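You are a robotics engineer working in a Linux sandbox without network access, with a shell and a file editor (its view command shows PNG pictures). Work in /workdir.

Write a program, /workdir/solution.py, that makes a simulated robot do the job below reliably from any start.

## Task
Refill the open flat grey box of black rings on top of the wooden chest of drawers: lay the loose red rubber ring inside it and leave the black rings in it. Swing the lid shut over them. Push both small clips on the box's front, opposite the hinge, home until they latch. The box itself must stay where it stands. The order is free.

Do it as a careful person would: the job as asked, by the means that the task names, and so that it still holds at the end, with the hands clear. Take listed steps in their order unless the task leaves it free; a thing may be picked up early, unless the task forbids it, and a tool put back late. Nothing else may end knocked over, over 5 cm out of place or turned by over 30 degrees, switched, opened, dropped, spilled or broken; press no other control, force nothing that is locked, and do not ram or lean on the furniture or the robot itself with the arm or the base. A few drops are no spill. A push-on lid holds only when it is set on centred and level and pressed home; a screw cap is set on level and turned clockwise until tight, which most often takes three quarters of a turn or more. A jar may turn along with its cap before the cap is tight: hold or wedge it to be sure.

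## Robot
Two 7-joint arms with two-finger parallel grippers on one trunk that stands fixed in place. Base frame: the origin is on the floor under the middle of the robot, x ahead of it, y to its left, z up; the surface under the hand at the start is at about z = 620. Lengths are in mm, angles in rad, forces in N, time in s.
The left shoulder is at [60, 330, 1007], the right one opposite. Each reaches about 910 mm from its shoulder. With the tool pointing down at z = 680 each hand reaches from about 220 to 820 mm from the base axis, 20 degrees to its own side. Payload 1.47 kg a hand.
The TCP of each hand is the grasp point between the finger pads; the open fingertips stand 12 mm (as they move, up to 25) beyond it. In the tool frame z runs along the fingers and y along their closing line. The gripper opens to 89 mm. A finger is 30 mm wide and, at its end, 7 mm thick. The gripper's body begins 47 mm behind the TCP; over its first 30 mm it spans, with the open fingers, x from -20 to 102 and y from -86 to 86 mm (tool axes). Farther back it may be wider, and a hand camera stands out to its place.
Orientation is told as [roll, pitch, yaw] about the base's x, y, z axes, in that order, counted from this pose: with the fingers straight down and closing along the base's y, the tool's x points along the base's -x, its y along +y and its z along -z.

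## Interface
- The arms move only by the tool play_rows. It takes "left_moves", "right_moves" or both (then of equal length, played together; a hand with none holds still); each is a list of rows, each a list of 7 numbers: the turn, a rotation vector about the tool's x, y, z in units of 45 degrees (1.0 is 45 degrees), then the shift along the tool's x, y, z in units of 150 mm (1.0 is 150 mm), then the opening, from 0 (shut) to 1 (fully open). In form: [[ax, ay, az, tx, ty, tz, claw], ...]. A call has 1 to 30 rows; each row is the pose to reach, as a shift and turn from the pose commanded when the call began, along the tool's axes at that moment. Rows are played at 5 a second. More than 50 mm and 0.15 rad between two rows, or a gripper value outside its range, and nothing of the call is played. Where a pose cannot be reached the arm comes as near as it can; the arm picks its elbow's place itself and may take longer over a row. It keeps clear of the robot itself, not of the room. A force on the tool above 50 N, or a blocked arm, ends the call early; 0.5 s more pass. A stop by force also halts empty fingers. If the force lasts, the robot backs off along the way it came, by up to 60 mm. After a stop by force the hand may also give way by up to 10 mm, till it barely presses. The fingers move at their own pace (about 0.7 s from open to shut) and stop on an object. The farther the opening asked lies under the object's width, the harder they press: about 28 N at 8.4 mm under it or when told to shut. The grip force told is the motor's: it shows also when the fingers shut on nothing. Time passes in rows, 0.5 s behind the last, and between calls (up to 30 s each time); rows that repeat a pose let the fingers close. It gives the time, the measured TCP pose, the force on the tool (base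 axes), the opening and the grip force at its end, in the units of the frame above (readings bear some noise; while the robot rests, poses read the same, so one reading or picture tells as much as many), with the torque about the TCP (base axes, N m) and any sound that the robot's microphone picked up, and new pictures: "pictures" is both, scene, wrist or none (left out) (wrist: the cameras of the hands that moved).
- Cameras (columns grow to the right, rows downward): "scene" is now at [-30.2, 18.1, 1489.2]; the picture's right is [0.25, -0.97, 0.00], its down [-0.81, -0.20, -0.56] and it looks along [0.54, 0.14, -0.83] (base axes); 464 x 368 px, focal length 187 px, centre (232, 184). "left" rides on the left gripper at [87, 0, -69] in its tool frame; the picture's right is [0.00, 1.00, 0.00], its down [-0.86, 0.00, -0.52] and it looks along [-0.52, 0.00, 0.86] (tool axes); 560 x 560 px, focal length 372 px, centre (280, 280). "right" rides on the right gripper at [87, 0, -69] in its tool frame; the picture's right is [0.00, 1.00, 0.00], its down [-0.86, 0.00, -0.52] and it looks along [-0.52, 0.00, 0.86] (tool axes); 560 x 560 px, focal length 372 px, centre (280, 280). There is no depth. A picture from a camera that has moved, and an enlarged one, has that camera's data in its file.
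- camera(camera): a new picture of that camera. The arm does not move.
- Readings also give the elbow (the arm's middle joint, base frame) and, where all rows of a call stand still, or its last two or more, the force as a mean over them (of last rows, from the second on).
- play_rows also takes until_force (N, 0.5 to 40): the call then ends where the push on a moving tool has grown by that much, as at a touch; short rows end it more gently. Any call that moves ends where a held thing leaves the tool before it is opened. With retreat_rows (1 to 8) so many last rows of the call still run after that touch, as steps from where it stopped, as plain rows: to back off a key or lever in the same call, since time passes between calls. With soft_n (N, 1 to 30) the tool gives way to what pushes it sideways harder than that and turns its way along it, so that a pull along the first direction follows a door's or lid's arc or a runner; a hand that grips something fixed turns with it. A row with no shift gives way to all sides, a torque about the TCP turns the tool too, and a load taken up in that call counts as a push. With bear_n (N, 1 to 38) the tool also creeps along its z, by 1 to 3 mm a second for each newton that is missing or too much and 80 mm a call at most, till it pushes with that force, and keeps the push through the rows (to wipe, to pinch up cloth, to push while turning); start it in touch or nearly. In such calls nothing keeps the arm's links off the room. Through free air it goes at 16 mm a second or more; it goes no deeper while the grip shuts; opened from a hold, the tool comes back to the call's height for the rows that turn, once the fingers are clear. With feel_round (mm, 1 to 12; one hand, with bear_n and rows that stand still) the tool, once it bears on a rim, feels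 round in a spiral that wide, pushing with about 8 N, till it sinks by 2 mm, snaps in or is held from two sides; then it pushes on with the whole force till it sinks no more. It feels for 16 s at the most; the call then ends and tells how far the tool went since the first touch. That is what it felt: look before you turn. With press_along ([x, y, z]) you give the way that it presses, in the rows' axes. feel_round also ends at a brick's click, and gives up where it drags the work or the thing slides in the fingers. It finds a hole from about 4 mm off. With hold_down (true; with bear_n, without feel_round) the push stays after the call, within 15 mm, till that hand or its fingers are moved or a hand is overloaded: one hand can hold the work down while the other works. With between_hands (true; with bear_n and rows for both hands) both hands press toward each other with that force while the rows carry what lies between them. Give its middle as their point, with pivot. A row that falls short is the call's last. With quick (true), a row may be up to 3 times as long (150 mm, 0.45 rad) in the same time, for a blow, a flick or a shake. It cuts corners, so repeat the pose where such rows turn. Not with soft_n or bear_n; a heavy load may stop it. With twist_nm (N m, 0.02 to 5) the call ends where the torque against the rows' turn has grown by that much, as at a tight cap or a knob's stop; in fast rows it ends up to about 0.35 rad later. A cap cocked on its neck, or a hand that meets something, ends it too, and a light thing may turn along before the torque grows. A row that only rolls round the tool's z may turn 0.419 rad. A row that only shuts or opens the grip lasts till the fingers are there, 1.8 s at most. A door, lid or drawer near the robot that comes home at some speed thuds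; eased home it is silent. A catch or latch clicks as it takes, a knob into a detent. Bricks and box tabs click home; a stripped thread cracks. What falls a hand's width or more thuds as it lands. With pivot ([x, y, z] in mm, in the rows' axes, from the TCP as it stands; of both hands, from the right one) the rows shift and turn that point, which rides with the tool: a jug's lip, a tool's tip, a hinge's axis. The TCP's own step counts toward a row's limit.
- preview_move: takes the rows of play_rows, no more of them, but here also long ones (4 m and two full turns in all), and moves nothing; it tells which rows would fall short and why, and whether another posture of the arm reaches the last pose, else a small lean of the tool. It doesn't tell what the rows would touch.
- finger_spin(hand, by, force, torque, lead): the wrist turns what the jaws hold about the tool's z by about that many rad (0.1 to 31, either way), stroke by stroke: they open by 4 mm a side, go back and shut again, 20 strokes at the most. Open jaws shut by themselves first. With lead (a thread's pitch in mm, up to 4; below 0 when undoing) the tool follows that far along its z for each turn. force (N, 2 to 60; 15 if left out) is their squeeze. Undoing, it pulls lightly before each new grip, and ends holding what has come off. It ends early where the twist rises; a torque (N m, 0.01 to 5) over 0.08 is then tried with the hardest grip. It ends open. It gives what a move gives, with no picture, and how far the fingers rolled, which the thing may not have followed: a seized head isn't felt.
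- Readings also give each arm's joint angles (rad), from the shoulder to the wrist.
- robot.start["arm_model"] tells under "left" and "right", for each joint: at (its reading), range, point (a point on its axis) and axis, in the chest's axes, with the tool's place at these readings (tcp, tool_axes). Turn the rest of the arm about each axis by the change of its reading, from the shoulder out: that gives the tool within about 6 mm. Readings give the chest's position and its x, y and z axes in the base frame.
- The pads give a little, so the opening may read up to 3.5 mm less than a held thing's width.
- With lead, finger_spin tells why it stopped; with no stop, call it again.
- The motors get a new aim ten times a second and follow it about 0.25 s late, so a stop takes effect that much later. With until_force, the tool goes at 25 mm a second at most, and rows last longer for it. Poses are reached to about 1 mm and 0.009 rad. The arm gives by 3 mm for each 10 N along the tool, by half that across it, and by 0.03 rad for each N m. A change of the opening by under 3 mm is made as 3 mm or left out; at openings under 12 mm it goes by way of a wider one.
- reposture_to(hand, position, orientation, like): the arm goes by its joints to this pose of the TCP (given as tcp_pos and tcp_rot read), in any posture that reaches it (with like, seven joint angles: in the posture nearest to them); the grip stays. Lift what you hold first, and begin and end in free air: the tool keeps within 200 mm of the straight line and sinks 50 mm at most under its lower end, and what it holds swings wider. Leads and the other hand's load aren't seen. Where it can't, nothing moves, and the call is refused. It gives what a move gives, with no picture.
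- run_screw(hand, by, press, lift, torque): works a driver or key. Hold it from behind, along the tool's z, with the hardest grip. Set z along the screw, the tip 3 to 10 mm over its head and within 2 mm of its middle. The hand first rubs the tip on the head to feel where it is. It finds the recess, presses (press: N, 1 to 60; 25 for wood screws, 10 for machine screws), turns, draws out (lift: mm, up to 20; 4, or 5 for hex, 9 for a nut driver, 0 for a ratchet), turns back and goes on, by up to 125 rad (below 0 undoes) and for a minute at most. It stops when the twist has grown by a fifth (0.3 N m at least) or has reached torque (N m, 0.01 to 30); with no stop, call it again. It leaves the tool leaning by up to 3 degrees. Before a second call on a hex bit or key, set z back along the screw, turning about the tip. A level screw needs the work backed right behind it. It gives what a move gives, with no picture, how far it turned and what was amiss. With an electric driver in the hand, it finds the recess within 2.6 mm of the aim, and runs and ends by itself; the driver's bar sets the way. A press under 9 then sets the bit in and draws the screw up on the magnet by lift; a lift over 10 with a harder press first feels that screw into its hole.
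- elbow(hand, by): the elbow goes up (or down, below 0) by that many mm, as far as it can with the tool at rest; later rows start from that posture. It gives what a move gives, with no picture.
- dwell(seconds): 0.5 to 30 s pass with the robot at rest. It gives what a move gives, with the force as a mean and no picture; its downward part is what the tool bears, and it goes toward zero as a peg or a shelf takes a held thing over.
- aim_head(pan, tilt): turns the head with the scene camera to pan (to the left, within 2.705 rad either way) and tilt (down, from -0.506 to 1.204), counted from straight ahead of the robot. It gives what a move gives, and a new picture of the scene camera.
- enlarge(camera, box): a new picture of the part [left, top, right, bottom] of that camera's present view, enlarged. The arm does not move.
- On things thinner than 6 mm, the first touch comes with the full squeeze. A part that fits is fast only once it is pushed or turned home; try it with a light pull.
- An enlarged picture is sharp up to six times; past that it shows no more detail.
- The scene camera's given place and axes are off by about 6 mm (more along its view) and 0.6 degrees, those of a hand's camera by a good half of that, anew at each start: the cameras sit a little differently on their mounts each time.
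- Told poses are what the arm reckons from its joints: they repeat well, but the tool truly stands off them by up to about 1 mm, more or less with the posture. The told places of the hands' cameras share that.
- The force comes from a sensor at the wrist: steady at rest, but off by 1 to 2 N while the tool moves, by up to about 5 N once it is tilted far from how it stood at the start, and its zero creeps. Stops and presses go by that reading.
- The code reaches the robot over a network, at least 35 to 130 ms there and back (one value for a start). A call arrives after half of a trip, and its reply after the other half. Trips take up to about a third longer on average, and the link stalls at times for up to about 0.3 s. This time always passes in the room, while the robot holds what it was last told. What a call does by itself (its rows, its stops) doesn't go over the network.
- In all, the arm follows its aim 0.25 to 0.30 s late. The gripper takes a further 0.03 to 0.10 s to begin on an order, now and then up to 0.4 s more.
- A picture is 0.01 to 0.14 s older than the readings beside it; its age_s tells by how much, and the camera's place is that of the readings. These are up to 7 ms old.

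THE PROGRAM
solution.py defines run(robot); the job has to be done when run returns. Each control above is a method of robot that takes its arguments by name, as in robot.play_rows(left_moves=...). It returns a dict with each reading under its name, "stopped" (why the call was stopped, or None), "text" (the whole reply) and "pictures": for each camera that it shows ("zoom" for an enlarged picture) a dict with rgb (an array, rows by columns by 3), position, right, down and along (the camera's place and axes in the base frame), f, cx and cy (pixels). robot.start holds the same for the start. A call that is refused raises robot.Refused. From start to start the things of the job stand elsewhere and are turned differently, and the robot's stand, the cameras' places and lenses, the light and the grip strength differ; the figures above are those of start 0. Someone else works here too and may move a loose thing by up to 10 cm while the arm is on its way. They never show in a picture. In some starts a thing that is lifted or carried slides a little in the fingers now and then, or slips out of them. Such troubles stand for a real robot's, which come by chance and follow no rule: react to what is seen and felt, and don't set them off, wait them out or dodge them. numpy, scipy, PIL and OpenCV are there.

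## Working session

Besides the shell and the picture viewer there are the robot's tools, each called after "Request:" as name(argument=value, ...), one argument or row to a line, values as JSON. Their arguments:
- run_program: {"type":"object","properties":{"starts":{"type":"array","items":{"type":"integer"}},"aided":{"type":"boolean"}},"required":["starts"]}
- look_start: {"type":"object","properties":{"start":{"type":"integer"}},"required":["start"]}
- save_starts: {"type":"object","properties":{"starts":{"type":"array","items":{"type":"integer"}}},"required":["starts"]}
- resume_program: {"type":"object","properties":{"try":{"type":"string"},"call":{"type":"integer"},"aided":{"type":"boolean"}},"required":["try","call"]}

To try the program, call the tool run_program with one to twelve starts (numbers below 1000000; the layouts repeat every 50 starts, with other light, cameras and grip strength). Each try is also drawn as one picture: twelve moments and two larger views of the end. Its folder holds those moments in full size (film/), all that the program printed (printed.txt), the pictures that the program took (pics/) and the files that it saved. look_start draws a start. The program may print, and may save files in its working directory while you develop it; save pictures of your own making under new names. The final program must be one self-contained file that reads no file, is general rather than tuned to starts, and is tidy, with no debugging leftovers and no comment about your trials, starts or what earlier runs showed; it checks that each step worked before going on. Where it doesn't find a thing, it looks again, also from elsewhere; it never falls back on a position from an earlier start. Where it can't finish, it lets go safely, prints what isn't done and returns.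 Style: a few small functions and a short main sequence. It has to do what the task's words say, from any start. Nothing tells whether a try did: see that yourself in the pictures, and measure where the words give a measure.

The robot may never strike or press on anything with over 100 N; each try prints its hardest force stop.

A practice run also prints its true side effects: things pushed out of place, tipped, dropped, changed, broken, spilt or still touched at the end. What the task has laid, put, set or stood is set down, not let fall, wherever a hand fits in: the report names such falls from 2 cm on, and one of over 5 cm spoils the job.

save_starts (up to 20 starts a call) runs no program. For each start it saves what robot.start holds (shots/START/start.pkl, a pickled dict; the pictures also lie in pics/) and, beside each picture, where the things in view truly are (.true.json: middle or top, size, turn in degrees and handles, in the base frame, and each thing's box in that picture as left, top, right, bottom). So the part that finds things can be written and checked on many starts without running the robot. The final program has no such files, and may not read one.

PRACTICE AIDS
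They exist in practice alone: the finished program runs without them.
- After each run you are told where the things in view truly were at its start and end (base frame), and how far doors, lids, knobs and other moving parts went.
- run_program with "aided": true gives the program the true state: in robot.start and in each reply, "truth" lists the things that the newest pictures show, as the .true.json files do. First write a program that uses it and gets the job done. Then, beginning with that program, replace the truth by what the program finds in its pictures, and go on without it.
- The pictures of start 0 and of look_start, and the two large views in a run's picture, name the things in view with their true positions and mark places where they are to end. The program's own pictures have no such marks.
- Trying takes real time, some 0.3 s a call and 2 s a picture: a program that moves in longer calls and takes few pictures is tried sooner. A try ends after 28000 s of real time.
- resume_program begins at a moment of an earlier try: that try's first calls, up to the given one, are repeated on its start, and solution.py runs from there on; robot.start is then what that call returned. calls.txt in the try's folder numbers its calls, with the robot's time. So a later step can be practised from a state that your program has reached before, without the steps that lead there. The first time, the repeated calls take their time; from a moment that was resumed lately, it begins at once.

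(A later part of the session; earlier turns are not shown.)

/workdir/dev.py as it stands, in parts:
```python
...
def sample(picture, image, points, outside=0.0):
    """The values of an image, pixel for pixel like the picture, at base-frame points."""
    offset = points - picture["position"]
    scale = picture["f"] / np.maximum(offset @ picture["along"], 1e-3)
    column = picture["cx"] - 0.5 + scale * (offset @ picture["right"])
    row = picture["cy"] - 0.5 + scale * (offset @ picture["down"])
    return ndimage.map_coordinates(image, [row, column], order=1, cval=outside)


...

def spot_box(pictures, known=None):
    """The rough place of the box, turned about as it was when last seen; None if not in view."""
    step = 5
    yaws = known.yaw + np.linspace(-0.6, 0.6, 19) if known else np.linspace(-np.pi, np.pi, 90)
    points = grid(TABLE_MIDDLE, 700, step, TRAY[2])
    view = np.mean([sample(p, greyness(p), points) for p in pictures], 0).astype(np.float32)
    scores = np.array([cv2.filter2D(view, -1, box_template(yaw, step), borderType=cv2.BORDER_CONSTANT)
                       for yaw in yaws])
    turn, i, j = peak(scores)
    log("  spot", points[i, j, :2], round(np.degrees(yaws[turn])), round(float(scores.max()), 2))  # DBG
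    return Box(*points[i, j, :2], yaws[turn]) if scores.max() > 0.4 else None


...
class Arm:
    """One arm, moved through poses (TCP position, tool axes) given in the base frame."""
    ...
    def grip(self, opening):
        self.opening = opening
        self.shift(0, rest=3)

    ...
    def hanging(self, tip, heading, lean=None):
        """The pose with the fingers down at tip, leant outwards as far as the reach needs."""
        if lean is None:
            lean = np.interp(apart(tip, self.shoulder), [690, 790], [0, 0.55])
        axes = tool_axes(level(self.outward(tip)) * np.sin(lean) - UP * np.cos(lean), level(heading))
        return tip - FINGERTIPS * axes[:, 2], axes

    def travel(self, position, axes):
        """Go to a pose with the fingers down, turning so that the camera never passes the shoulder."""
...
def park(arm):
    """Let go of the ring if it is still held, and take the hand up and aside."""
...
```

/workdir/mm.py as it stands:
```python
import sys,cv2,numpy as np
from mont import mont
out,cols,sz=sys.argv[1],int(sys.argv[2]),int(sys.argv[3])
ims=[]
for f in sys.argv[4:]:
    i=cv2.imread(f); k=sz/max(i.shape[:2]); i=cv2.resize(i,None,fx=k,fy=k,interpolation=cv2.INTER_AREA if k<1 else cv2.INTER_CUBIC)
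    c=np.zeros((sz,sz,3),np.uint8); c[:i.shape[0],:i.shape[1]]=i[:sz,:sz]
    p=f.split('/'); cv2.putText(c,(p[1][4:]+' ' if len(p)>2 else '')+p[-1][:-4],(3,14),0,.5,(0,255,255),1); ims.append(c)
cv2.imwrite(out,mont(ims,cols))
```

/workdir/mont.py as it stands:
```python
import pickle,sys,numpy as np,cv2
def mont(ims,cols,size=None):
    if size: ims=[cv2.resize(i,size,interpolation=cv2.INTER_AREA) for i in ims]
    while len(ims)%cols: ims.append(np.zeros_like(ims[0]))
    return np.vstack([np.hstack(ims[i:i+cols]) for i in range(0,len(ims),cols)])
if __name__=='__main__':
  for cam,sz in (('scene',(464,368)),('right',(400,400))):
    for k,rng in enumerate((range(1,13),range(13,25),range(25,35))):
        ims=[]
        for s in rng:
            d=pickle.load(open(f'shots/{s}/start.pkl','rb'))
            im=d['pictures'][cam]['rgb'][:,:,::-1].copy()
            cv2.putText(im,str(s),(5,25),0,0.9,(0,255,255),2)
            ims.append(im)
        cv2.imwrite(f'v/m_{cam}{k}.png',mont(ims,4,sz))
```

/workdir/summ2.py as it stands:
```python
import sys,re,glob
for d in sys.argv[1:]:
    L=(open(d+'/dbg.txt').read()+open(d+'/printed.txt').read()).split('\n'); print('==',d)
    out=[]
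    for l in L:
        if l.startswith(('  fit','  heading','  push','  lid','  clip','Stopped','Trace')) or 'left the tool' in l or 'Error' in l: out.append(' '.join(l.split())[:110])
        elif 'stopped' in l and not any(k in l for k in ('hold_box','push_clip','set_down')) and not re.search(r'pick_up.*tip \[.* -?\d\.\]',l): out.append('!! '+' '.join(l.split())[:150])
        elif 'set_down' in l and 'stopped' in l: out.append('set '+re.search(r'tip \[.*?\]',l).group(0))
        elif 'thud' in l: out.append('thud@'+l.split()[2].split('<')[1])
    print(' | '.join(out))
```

```bash
cd /workdir && python3 summ2.py runs/015_start* | sed 's/ dark [0-9.]*//g'; grep -v "^  " runs/015_start2/dbg.txt | sed -n 5,42p | cut -c1-175; grep -c . runs/015_start2/calls.txt; sed -n 15,45p runs/015_start2/calls.txt | tr '\n' ';'; cat > solution.py <<'E'
def run(robot):
    r = robot.aim_head(pan=-0.5, tilt=0.9)
    print([(t["name"], t["centre"], t["yaw"]) for t in r["truth"] if "bottle" in t["name"] or t["name"] == "cap"])
E
```

```text
== runs/015_start0
fit [682.7 183.1] -23.87 0.141 | heading 48 low True 1.3 1.3 | 42.5 r play<pick_up<refill<run tip [292. -11. 0.] F [-0.1 -0.5 3.8] w 36.1/1.7 q [ 0.7 0.6 0.1 2.4 -0.5 0.1 0. | set tip [673. 154.  12.] | fit [681. 182.9] -23.86 0.144 | lid 101.5 0.37 | thud@lead_lid | fit [682.8 183.7] -23.97 0.119 | lid top 72.3 | push True -22.3 -176.9 holder [ 5.5 -3.1 28.9] | fit [683.1 184.3] -24.0 0.118 | clip -60.0 -0.99 | lid top 72.4 | push True -14.5 -176.3 holder [ 5.6 -4.7 29.6] | fit [683.3 184. ] -24.05 0.118 | clip 60.0 -1.0
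== runs/015_start15
fit [648. -69.6] -30.92 0.144 | heading -127 low True 1.3 1.3 | 42.8 r play<pick_up<refill<run tip [ 648. -306. 1.] F [ 0.3 -0.1 2.1] w 34.3/2.0 q [ 0.4 1. -0.5 1.6 0.7 0.7 1 | set tip [634. -97.   4.] | fit [648. -69.8] -30.95 0.149 | lid 108.5 0.48 | thud@lead_lid | fit [648.4 -69.1] -31.07 0.12 | lid top 72.7 | push True -15.4 -177.6 holder [ 8.7 -0.8 28.9] | fit [648.1 -68.8] -31.1 0.123 | clip -60.0 -0.93 | lid top 72.7 | push True -9.2 -178.1 holder [ 6.1 -3.3 29.4] | fit [648.3 -68.6] -31.12 0.126 | clip 60.0 -1.0
== runs/015_start2
fit [667.1 -26.2] -34.84 0.137 | heading 157 low True 1.14 1.14 | 38.8 r play<pick_up<refill<run tip [ 279. -316. -1.] F [-0.6 -0.8 2. ] w 47.7/0.1 q [ 1.8 -0.8 -2.3 2.8 -1.9 0 | 40.7 r play<pick_up<refill<run tip [ 280. -314. 1.] F [ 0. -0.5 1. ] w 35.9/1.3 q [ 1.8 -0.8 -2.3 2.8 -1.9 0.6 | set tip [650. -53.   5.] | fit [667.3 -26. ] -34.84 0.147 | lid 104.5 0.41 | thud@lead_lid | fit [667.5 -25.4] -34.94 0.115 | lid top 73.2 | push True -10.4 -177.3 holder [ 7.8 -3.3 29.9] | fit [667.6 -25.2] -34.96 0.118 | clip -60.0 -0.86 | lid top 73.1 | push True -12.6 -177.3 holder [ 6.9 -4. 28.4] | fit [667.5 -25. ] -34.95 0.12 | clip 60.0 -1.0
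== runs/015_start20
fit [696.6 -71.9] -30.49 0.14 | heading -8 low True 1.3 1.3 | set tip [684. -99.   4.] | fit [696.9 -72.3] -30.47 0.146 | lid 108.0 0.47 | thud@lead_lid | fit [696.9 -71.6] -30.53 0.117 | lid top 73.0 | push True -15.2 -177.7 holder [ 6.9 -1.3 29.4] | fit [697. -71.4] -30.53 0.118 | clip -60.0 -0.97 | lid top 72.8 | push True -11.0 -177.4 holder [ 4.8 -3.7 29.8] | fit [697.1 -71.1] -30.57 0.122 | clip 60.0 -1.0
== runs/015_start3
fit [605.9 -50.5] -31.79 0.143 | heading -9 low True 1.3 1.3 | 42.1 r play<pick_up<refill<run tip [ 430. -311. 1.] F [ 0.2 -0.1 -0.1] w 34.5/2.5 q [ 0.1 0.6 -0. 2.5 0.3 0.1  | set tip [592. -77.   4.] | fit [606.2 -49.7] -31.8 0.144 | lid 111.0 0.5 | thud@lead_lid | fit [607. -48.6] -31.98 0.118 | lid top 73.5 | push True -11.0 -176.7 holder [ 8.5 -2.7 30.7] | fit [605.7 -47.9] -32.08 0.12 | clip -60.0 -0.82 | lid top 73.6 | push True -20.9 -175.6 holder [ 6.8 -3.1 29.4] | fit [605.9 -47.5] -32.09 0.122 | clip 60.0 -0.99
== runs/015_start33
fit [646.9 -49.8] -30.58 0.14 | heading 104 low False 1.3 1.06 | set tip [634. -77.   5.] | fit [647.2 -49.5] -30.59 0.147 | lid 109.0 0.47 | thud@lead_lid | fit [647.1 -49.1] -30.66 0.116 | lid top 73.3 | push True -15.5 -176.3 holder [ 7.2 -1.9 29.3] | fit [647. -49.] -30.71 0.117 | clip -60.0 -0.77 | lid top 73.3 | push True -10.5 -176.2 holder [ 5.8 -3.5 29.4] | fit [646.7 -48.9] -30.74 0.12 | clip 60.0 -1.0
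 110.1 r play<travel<hold_box<latch               tip [616. -62. 166.] F [-0.2 -1.1  1.1] w 0.0/22.5 q [ 0.4  0.5  0.   2.1 -0.1  0.   0.1] 
 111.3 r play<hold_box<latch<run                  tip [616. -63.  91.] F [-0.1 -1.3  1.2] w 0.0/23.1 q [ 0.4  0.7 -0.   2.1 -0.1 -0.1  0.1] 
 113.1 r play<shift<hold_box<latch                tip [616. -64.  73.] F [ 0.1 -1.3  1.6] w 0.0/22.6 q [ 0.4  0.7 -0.   2.1 -0.1 -0.2  0.1] stopped in row 6 (right hand): the 
 116.1 r play<shift<hold_box<latch                tip [616. -63.  73.] F [-1.1 -6.1 31.5] w 0.0/22.5 q [ 0.5  0.7 -0.   2.1 -0.1 -0.2  0.1] 
 118.5 r play<shift<hold_box<latch                tip [616. -63.  73.] F [ 4.  -7.4 30.5] w 0.0/21.8 q [ 0.5  0.7 -0.1  2.1 -0.1 -0.2  0.1] 
 121.9 l play<travel<push_clip<latch              tip [448.  54. 220.] F [-0.2 -0.5  0. ] w 0.0/18.6 q [ 0.2  0.2  0.4  2.2 -0.1  0.8  1.6] 
 123.3 l play<push_clip<latch<run                 tip [457.  49. 120.] F [ 0.2 -0.6 -0.3] w 0.0/19.0 q [ 0.3  0.4  0.3  2.2 -0.2  0.6  1.7] 
 126.9 l play<push_clip<latch<run                 tip [460.  46.  51.] F [-0.2 -0.7 -0.3] w 0.0/18.9 q [ 0.4  0.6  0.2  2.1 -0.3  0.4  1.8] 
 129.6 l play<push_clip<latch<run                 tip [484.  30.  51.] F [-0.6  0.1 -0.2] w 0.0/18.9 q [ 0.4  0.7  0.2  2.  -0.3  0.5  1.8] stopped in row 11 (left hand): the 
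 130.6 l play<shift<push_clip<latch               tip [484.  29.  51.] F [-3.   1.4  1.4] w 0.0/18.5 q [ 0.4  0.7  0.2  2.  -0.3  0.5  1.8] 
 131.6 l play<shift<push_clip<latch               tip [485.  29.  51.] F [-5.2  3.8  2.8] w 0.0/18.9 q [ 0.4  0.7  0.2  2.  -0.3  0.5  1.8] 
 132.7 l play<shift<push_clip<latch               tip [485.  29.  51.] F [-8.2  6.   5.2] w 0.0/19.1 q [ 0.4  0.7  0.2  2.  -0.3  0.5  1.8] 
 133.7 l play<shift<push_clip<latch               tip [487.  28.  51.] F [-8.2  4.9  4.3] w 0.0/19.0 q [ 0.4  0.7  0.2  2.  -0.3  0.5  1.8] 
 134.7 l play<shift<push_clip<latch               tip [488.  27.  51.] F [-8.8  5.5  4.5] w 0.0/19.1 q [ 0.4  0.7  0.2  2.  -0.3  0.5  1.8]  heard: click
 136.1 l play<shift<push_clip<latch               tip [464.  44.  51.] F [-0.1 -0.4 -0.1] w 0.0/18.2 q [ 0.4  0.6  0.2  2.1 -0.3  0.4  1.8] 
 138.8 l play<shift<rise<push_clip                tip [465.  44. 219.] F [ 0.1 -0.5 -0.1] w 0.0/19.2 q [ 0.3  0.2  0.3  2.1 -0.1  0.8  1.7] 
 140.4 r play<shift<latch<run                     tip [618. -62.  82.] F [-0.2 -1.4  0.8] w 0.0/22.7 q [ 0.4  0.7 -0.   2.1 -0.1 -0.1  0.1] 
 142.4 r play<shift<rise<latch                    tip [618. -63. 310.] F [-0.1 -1.3  0.9] w 0.0/22.9 q [ 0.3  0.2  0.1  2.1 -0.1  0.4  0. ] 
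 145.6 l play<travel<latch<run                    tip [524. 258. 310.] F [ 0.  -0.2 -0.2] w 0.0/19.0 q [ 0.   0.   0.1  2.1 -0.   1.1  1.1] 
 147.2 r play<travel<look_down<search             tip [630. -44. 309.] F [ 0.  -1.1  0.8] w 88.8/0.0 q [ 0.4  0.3  0.1  1.9 -0.   0.5  0. ] 
 149.9 r play<travel<hold_box<latch               tip [686.  35. 166.] F [-0.1 -1.2  1. ] w 0.0/22.3 q [ 0.5  0.8  0.1  1.6 -0.1  0.3  0.1] 
 151.1 r play<hold_box<latch<run                  tip [686.  35.  91.] F [-0.2 -1.3  1. ] w 0.0/22.5 q [ 0.5  0.9  0.   1.6 -0.2  0.1  0.1] 
 153.0 r play<shift<hold_box<latch                tip [686.  36.  73.] F [-0.1 -1.3  1.3] w 0.0/22.5 q [ 0.5  1.   0.   1.6 -0.2  0.1  0.1] stopped in row 6 (right hand): the 
 156.0 r play<shift<hold_box<latch                tip [686.  35.  73.] F [-2.5 -6.9 29.9] w 0.0/21.8 q [ 0.5  1.   0.   1.6 -0.2  0.1  0.1] 
 158.4 r play<shift<hold_box<latch                tip [686.  35.  74.] F [ 1.9 -8.  30.6] w 0.0/21.6 q [ 0.5  1.   0.   1.6 -0.2  0.   0.1] 
 160.8 l play<travel<push_clip<latch              tip [518. 154. 220.] F [ 0.2 -0.6 -0.5] w 0.0/18.2 q [ 0.2  0.2  0.2  2.1 -0.1  0.8  1.4] 
 162.3 l play<push_clip<latch<run                 tip [526. 147. 120.] F [-0.1 -0.5 -0.3] w 0.0/18.8 q [ 0.2  0.4  0.2  2.1 -0.1  0.6  1.4] 
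 165.8 l play<push_clip<latch<run                 tip [528. 146.  51.] F [-0.2 -0.5 -0.3] w 0.0/18.5 q [ 0.2  0.6  0.1  2.1 -0.2  0.4  1.5] 
 168.5 l play<push_clip<latch<run                 tip [552. 127.  51.] F [-0.5  0.5 -0.5] w 0.0/19.1 q [ 0.3  0.7  0.1  2.  -0.2  0.5  1.5] stopped in row 10 (left hand): the 
 169.5 l play<shift<push_clip<latch               tip [553. 127.  51.] F [-5.2  2.3  1.9] w 0.0/19.0 q [ 0.3  0.7  0.1  2.  -0.2  0.5  1.5] 
 170.5 l play<shift<push_clip<latch               tip [553. 127.  51.] F [-7.2  2.9  3. ] w 0.0/18.5 q [ 0.3  0.7  0.1  2.  -0.2  0.5  1.5] 
 171.6 l play<shift<push_clip<latch               tip [554. 127.  51.] F [-10.    4.8   5.9] w 0.0/18.5 q [ 0.3  0.7  0.1  1.9 -0.2  0.5  1.5] 
 172.6 l play<shift<push_clip<latch               tip [554. 127.  51.] F [-11.6   6.1   6.1] w 0.0/19.2 q [ 0.3  0.7  0.1  1.9 -0.2  0.5  1.5] 
 173.6 l play<shift<push_clip<latch               tip [556. 125.  52.] F [-11.4   5.7   6.2] w 0.0/18.7 q [ 0.3  0.7  0.1  1.9 -0.2  0.5  1.5]  heard: click
 175.0 l play<shift<push_clip<latch               tip [532. 143.  51.] F [-0.1 -0.2 -0.2] w 0.0/18.9 q [ 0.2  0.6  0.1  2.1 -0.2  0.5  1.5] 
 176.8 l play<shift<rise<push_clip                tip [532. 142. 221.] F [ 0.2 -0.4 -0.3] w 0.0/18.3 q [ 0.2  0.3  0.2  2.  -0.1  0.9  1.4] 
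 178.5 r play<shift<latch<run                     tip [687.  36.  77.] F [-0.1 -1.5  0.5] w 0.0/22.6 q [ 0.5  1.   0.   1.6 -0.2  0.1  0.1] 
 180.5 r play<shift<rise<latch                    tip [687.  36. 310.] F [-0.2 -1.3  0.6] w 0.0/23.7 q [ 0.4  0.5  0.1  1.6 -0.1  0.6  0.1] 
85
15 38.8 s play_rows;16 40.7 s play_rows;17 42.3 s play_rows;18 43.8 s play_rows;19 50.4 s play_rows;20 53.8 s play_rows;21 56.5 s play_rows;22 57.5 s play_rows;23 59.3 s play_rows;24 61.1 s play_rows;25 63.4 s play_rows;26 68.4 s play_rows;27 68.4 s camera;28 75.2 s play_rows;29 75.2 s camera;30 78.9 s reposture_to;31 80.9 s play_rows;32 85.0 s play_rows;33 91.8 s play_rows;34 95.6 s play_rows;35 97.6 s play_rows;36 99.0 s play_rows;37 101.5 s play_rows;38 103.8 s reposture_to;39 106.2 s play_rows;40 106.3 s camera;41 108.5 s play_rows;42 110.1 s play_rows;43 111.3 s play_rows;44 113.1 s play_rows;45 116.1 s play_rows;
```

```bash
cd /workdir && for s in 0 2 3 15; do grep "pick_up\|refill  \|play<refill" runs/015_start$s/dbg.txt | tail -9 | awk '{gsub(/q \[[^]]*\] /,""); $3=""; print}' | cut -c1-200; echo; done; python3 mm.py v/a.png 3 400 runs/015_start{33,3,2}/plan0.png
```

```text
39.0 r  tip [291. -10. -2.] F [-0.4 0.3 5.3] w 55.7/1.3
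40.4 r  tip [291. -10. -1.] F [-0.7 0.4 8.8] w 46.4/2.0
42.5 r  tip [292. -11. 0.] F [-0.1 -0.5 3.8] w 36.1/1.7 stopped in row 3 (right hand): the held thing left the tool; the commanded pose is now the measured one
43.8 r  tip [292. -11. 1.] F [ 0.1 -1.9 3.7] w 25.3/10.4
45.2 r  tip [292. -9. 12.] F [0. 0. 0.] w 25.3/10.8
51.5 r  tip [672. 155. 46.] F [0.1 0. 0.3] w 25.3/10.5
53.9 r  tip [673. 154. 12.] F [0.1 0.7 0.8] w 25.3/10.7 stopped in row 9 (right hand): the force on the tool changed by as much as was asked; the commanded pose now l
55.0 r  tip [672. 155. 13.] F [0. 0.1 0.1] w 25.3/10.5
58.6 r  tip [672. 154. 53.] F [-0.4 0.4 0.3] w 58.1/0.1

38.8 r  tip [ 279. -316. -1.] F [-0.6 -0.8 2. ] w 47.7/0.1 stopped in row 2 (right hand): the held thing left the tool; the commanded pose is now the measured one
40.7 r  tip [ 280. -314. 1.] F [ 0. -0.5 1. ] w 35.9/1.3 stopped in row 3 (right hand): the held thing left the tool; the commanded pose is now the measured one
42.3 r  tip [ 280. -315. 1.] F [-0.1 -0.5 5.1] w 24.8/8.8
43.8 r  tip [ 279. -315. 13.] F [ 0.2 -0.1 -0.1] w 24.8/8.9
50.4 r  tip [ 520. -147. 45.] F [ 0. -0.2 0.1] w 24.8/8.8
53.8 r  tip [649. -54. 46.] F [ 0.2 -0.2 0.2] w 24.8/9.0
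56.5 r  tip [650. -53. 5.] F [ 0.5 -0.2 1.2] w 24.8/8.5 stopped in row 11 (right hand): the force on the tool changed by as much as was asked; the commanded pose now
57.5 r  tip [650. -53. 6.] F [ 0.3 -0.1 0.3] w 24.8/8.8
61.1 r  tip [650. -54. 46.] F [ 0.4 -0.1 0.2] w 58.4/0.1

38.5 r  tip [ 431. -310. -2.] F [ 0.1 -0.7 4.5] w 55.7/0.1
40.3 r  tip [ 431. -310. -0.] F [0.2 0.8 5.9] w 46.0/1.2
42.1 r  tip [ 430. -311. 1.] F [ 0.2 -0.1 -0.1] w 34.5/2.5 stopped in row 3 (right hand): the held thing left the tool; the commanded pose is now the measured one
43.7 r  tip [ 432. -311. 2.] F [-0.9 -0.7 2.9] w 25.3/12.0
45.2 r  tip [ 431. -311. 13.] F [-0.1 -0.1 0. ] w 25.3/11.7
51.4 r  tip [592. -77. 46.] F [-0.1 -0.3 0.1] w 25.3/12.0
54.1 r  tip [592. -77. 4.] F [0.1 0. 0.9] w 25.3/11.7 stopped in row 11 (right hand): the force on the tool changed by as much as was asked; the commanded pose now
55.1 r  tip [592. -77. 6.] F [ 0.2 0.1 -0.2] w 25.3/11.9
58.9 r  tip [592. -77. 46.] F [0.4 0.2 0. ] w 57.5/0.1

39.7 r  tip [ 650. -306. -2.] F [-0.1 0.3 4.7] w 56.7/0.5
41.1 r  tip [ 650. -306. -1.] F [0.9 0.5 5.1] w 48.1/0.4
42.8 r  tip [ 648. -306. 1.] F [ 0.3 -0.1 2.1] w 34.3/2.0 stopped in row 3 (right hand): the held thing left the tool; the commanded pose is now the measured one
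44.1 r  tip [ 650. -306. 1.] F [-1.7 -0.1 3. ] w 24.7/10.1
45.6 r  tip [ 650. -306. 12.] F [ 0.2 -0.3 0. ] w 24.7/10.2
52.1 r  tip [634. -96. 46.] F [ 0. -0.3 0.1] w 24.7/9.7
54.9 r  tip [634. -97. 4.] F [ 0.4 -0.3 0.6] w 25.2/10.2 stopped in row 11 (right hand): the force on the tool changed by as much as was asked; the commanded pose now
55.9 r  tip [634. -97. 5.] F [ 0.4 -0.1 0.1] w 24.7/9.9
59.7 r  tip [634. -96. 46.] F [ 0.3 0. -0.1] w 57.7/0.2
```

Request:
resume_program(
  try="runs/015_start2",
  call=27,
  aided=true,
)

```text
start 2: the program ran to its end; ended at 70 s after 1 calls; force stops 0; side effects: none; picture: runs/016_start2/film.png
truly, at the start (base frame, mm): silicone seal middle [278.0, -317.0, 623.0], turned 92.0 degrees; seal box middle [666.0, -25.0, 640.0], turned -125.0 degrees; seal box lid middle [850.0, -153.0, 807.0], turned to 106.4 degrees (shut 0.0, open 110.0); seal box left clip middle [558.0, 123.0, 664.0], turned to 30.0 degrees (shut 0.0, open 80.0); seal box right clip middle [490.0, 25.0, 664.0], turned to 30.0 degrees (shut 0.0, open 80.0); cap middle [379.0, -270.0, 749.0], turned 140.0 degrees
truly, at the end (base frame, mm): silicone seal middle [650.0, -54.0, 626.0], turned 85.0 degrees; seal box middle [666.0, -25.0, 640.0], turned -125.0 degrees; seal box lid middle [850.0, -153.0, 807.0], turned to 106.4 degrees (shut 0.0, open 110.0); seal box left clip middle [558.0, 123.0, 664.0], turned to 30.0 degrees (shut 0.0, open 80.0); seal box right clip middle [490.0, 25.0, 664.0], turned to 30.0 degrees (shut 0.0, open 80.0); shaft seal middle [560.0, -36.0, 626.0], turned -128.0 degrees; shaft seal middle [698.0, 27.0, 626.0], turned -123.0 degrees; shaft seal middle [614.0, 59.0, 626.0], turned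 -121.0 degrees; shaft seal middle [706.0, -126.0, 626.0], turned -132.0 degrees; shaft seal middle [768.0, -15.0, 626.0], turned -130.0 degrees; cap middle [379.0, -269.0, 749.0], turned 139.0 degrees; top sheet stock chest drawer middle [541.0, -30.0, 532.0], slid to 0.0 (shut 0.0, open 613.0); reagent bottle middle [379.0, -269.0, 688.0], turned 139.0 degrees; wash bottle middle [599.0, -391.0, 725.0], turned -70.0 degrees; ear defenders middle [379.0, 300.0, 661.0], turned 160.0 degrees
truly, parts that move: seal box lid turns from 0 (shut) to 110 (open) degrees: 106.4 at the start, 106.4 to 106.4 on the way, 106.4 at the end; seal box left clip turns from 0 (shut) to 80 (open) degrees: 30 at the start, 30 to 30 on the way, 30 at the end; seal box right clip turns from 0 (shut) to 80 (open) degrees: 30 at the start, 30 to 30 on the way, 30 at the end; top sheet stock chest drawer slides from 0 (shut) to 613 (open) mm: 0 at the start, 0 to 0 on the way, 0 at the end; second sheet stock chest drawer slides from 0 (shut) to 613 (open) mm: 0 at the start, 0 to 0 on the way, 0 at the end; third sheet stock chest drawer slides from 0 (shut) to 613 (open) mm: 0 at the start, 0 to 0 on the way, 0 at the end
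[('cap', [379.0, -269.0, 749.0], 139.0), ('reagent bottle', [379.0, -269.0, 688.0], 139.0), ('wash bottle', [599.0, -391.0, 725.0], -70.0)]
```

View /workdir/v/a.png

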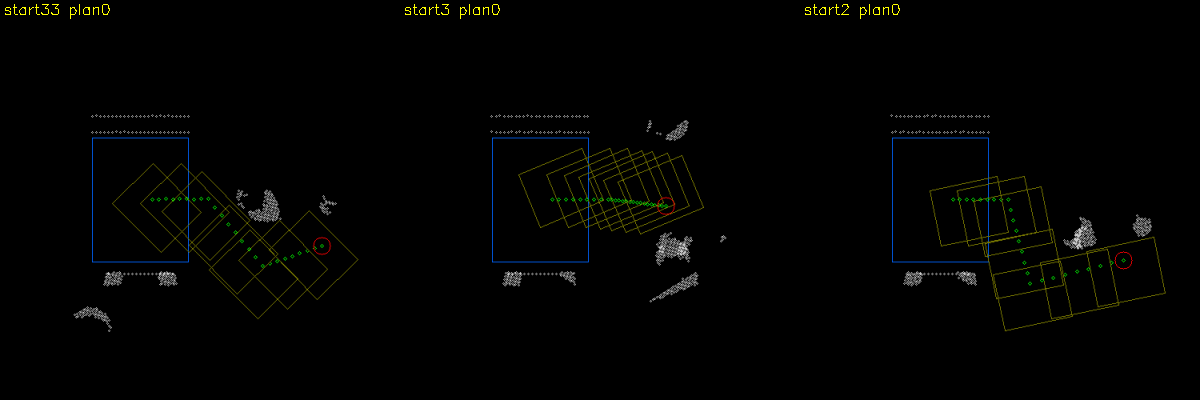

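```bash
cd /workdir && cat > tr.py <<'E'

def run(robot):
    left, arm = Arm(robot, "left"), Arm(robot, "right")
    park(left)
    for k,(h,op) in enumerate(((np.pi/2,70),(0,70),(0,25))):
        arm.opening=op
        arm.travel(*arm.hanging(np.array([560.,-60,1130]), h))
        arm.grip(op)
        p=robot.aim_head(pan=-0.13,tilt=0.42)["pictures"]["scene"]
        z=robot.enlarge(camera="scene",box=[172,124,292,244])["pictures"]["zoom"]
        im=z["rgb"][:,:,::-1].copy(); K=800/im.shape[0]; im=cv2.resize(im,None,fx=K,fy=K,interpolation=cv2.INTER_CUBIC)
        def px(P):
            d=arm.position+arm.axes@P-z["position"]; a=d@z["along"]
            return int(K*(z["cx"]+z["f"]*(d@z["right"])/a)), int(K*(z["cy"]+z["f"]*(d@z["down"])/a))
        e=np.eye(3)[0 if k==0 else 1]
        for a in range(-100,121,20):
            cv2.line(im,px(a*e+[0,0,20]),px(a*e+[0,0,-220]),(0,255,255) if a else (0,0,255),1); cv2.putText(im,str(a),px(a*e+[0,0,34]),0,.45,(0,255,0))
        for b in range(20,-221,-40):
            cv2.line(im,px(-100*e+[0,0,b]),px(120*e+[0,0,b]),(0,255,255),1); cv2.putText(im,str(b),px(122*e+[0,0,b]),0,.45,(0,255,0))
        cv2.imwrite(f"side{k}.png",im)
E
cat dev.py tr.py > solution.py
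```

```text
(no output)
```

Request:
run_program(
  starts=[7],
  aided=true,
)

```text
start 7: the program ran to its end; ended at 26 s after 14 calls; force stops 0; side effects: none; picture: runs/017_start7/film.png
truly, at the start (base frame, mm): silicone seal middle [286.0, 22.0, 623.0], turned -102.0 degrees; seal box middle [610.0, 0.0, 640.0], turned -120.0 degrees; seal box lid middle [812.0, -116.0, 803.0], turned to 110.0 degrees (shut 0.0, open 110.0); seal box left clip middle [490.0, 139.0, 664.0], turned to 30.0 degrees (shut 0.0, open 80.0); seal box right clip middle [430.0, 35.0, 664.0], turned to 30.0 degrees (shut 0.0, open 80.0); cap middle [410.0, -270.0, 749.0], turned 140.0 degrees
truly, at the end (base frame, mm): silicone seal middle [286.0, 22.0, 623.0], turned -102.0 degrees; seal box middle [610.0, 0.0, 640.0], turned -120.0 degrees; seal box lid middle [812.0, -116.0, 803.0], turned to 110.0 degrees (shut 0.0, open 110.0); seal box left clip middle [490.0, 139.0, 664.0], turned to 30.0 degrees (shut 0.0, open 80.0); seal box right clip middle [430.0, 35.0, 664.0], turned to 30.0 degrees (shut 0.0, open 80.0); ear defenders middle [410.0, 300.0, 661.0], turned 160.0 degrees
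truly, parts that move: seal box lid turns from 0 (shut) to 110 (open) degrees: 110 at the start, 110 to 110 on the way, 110 at the end; seal box left clip turns from 0 (shut) to 80 (open) degrees: 30 at the start, 30 to 30 on the way, 30 at the end; seal box right clip turns from 0 (shut) to 80 (open) degrees: 30 at the start, 30 to 30 on the way, 30 at the end
```

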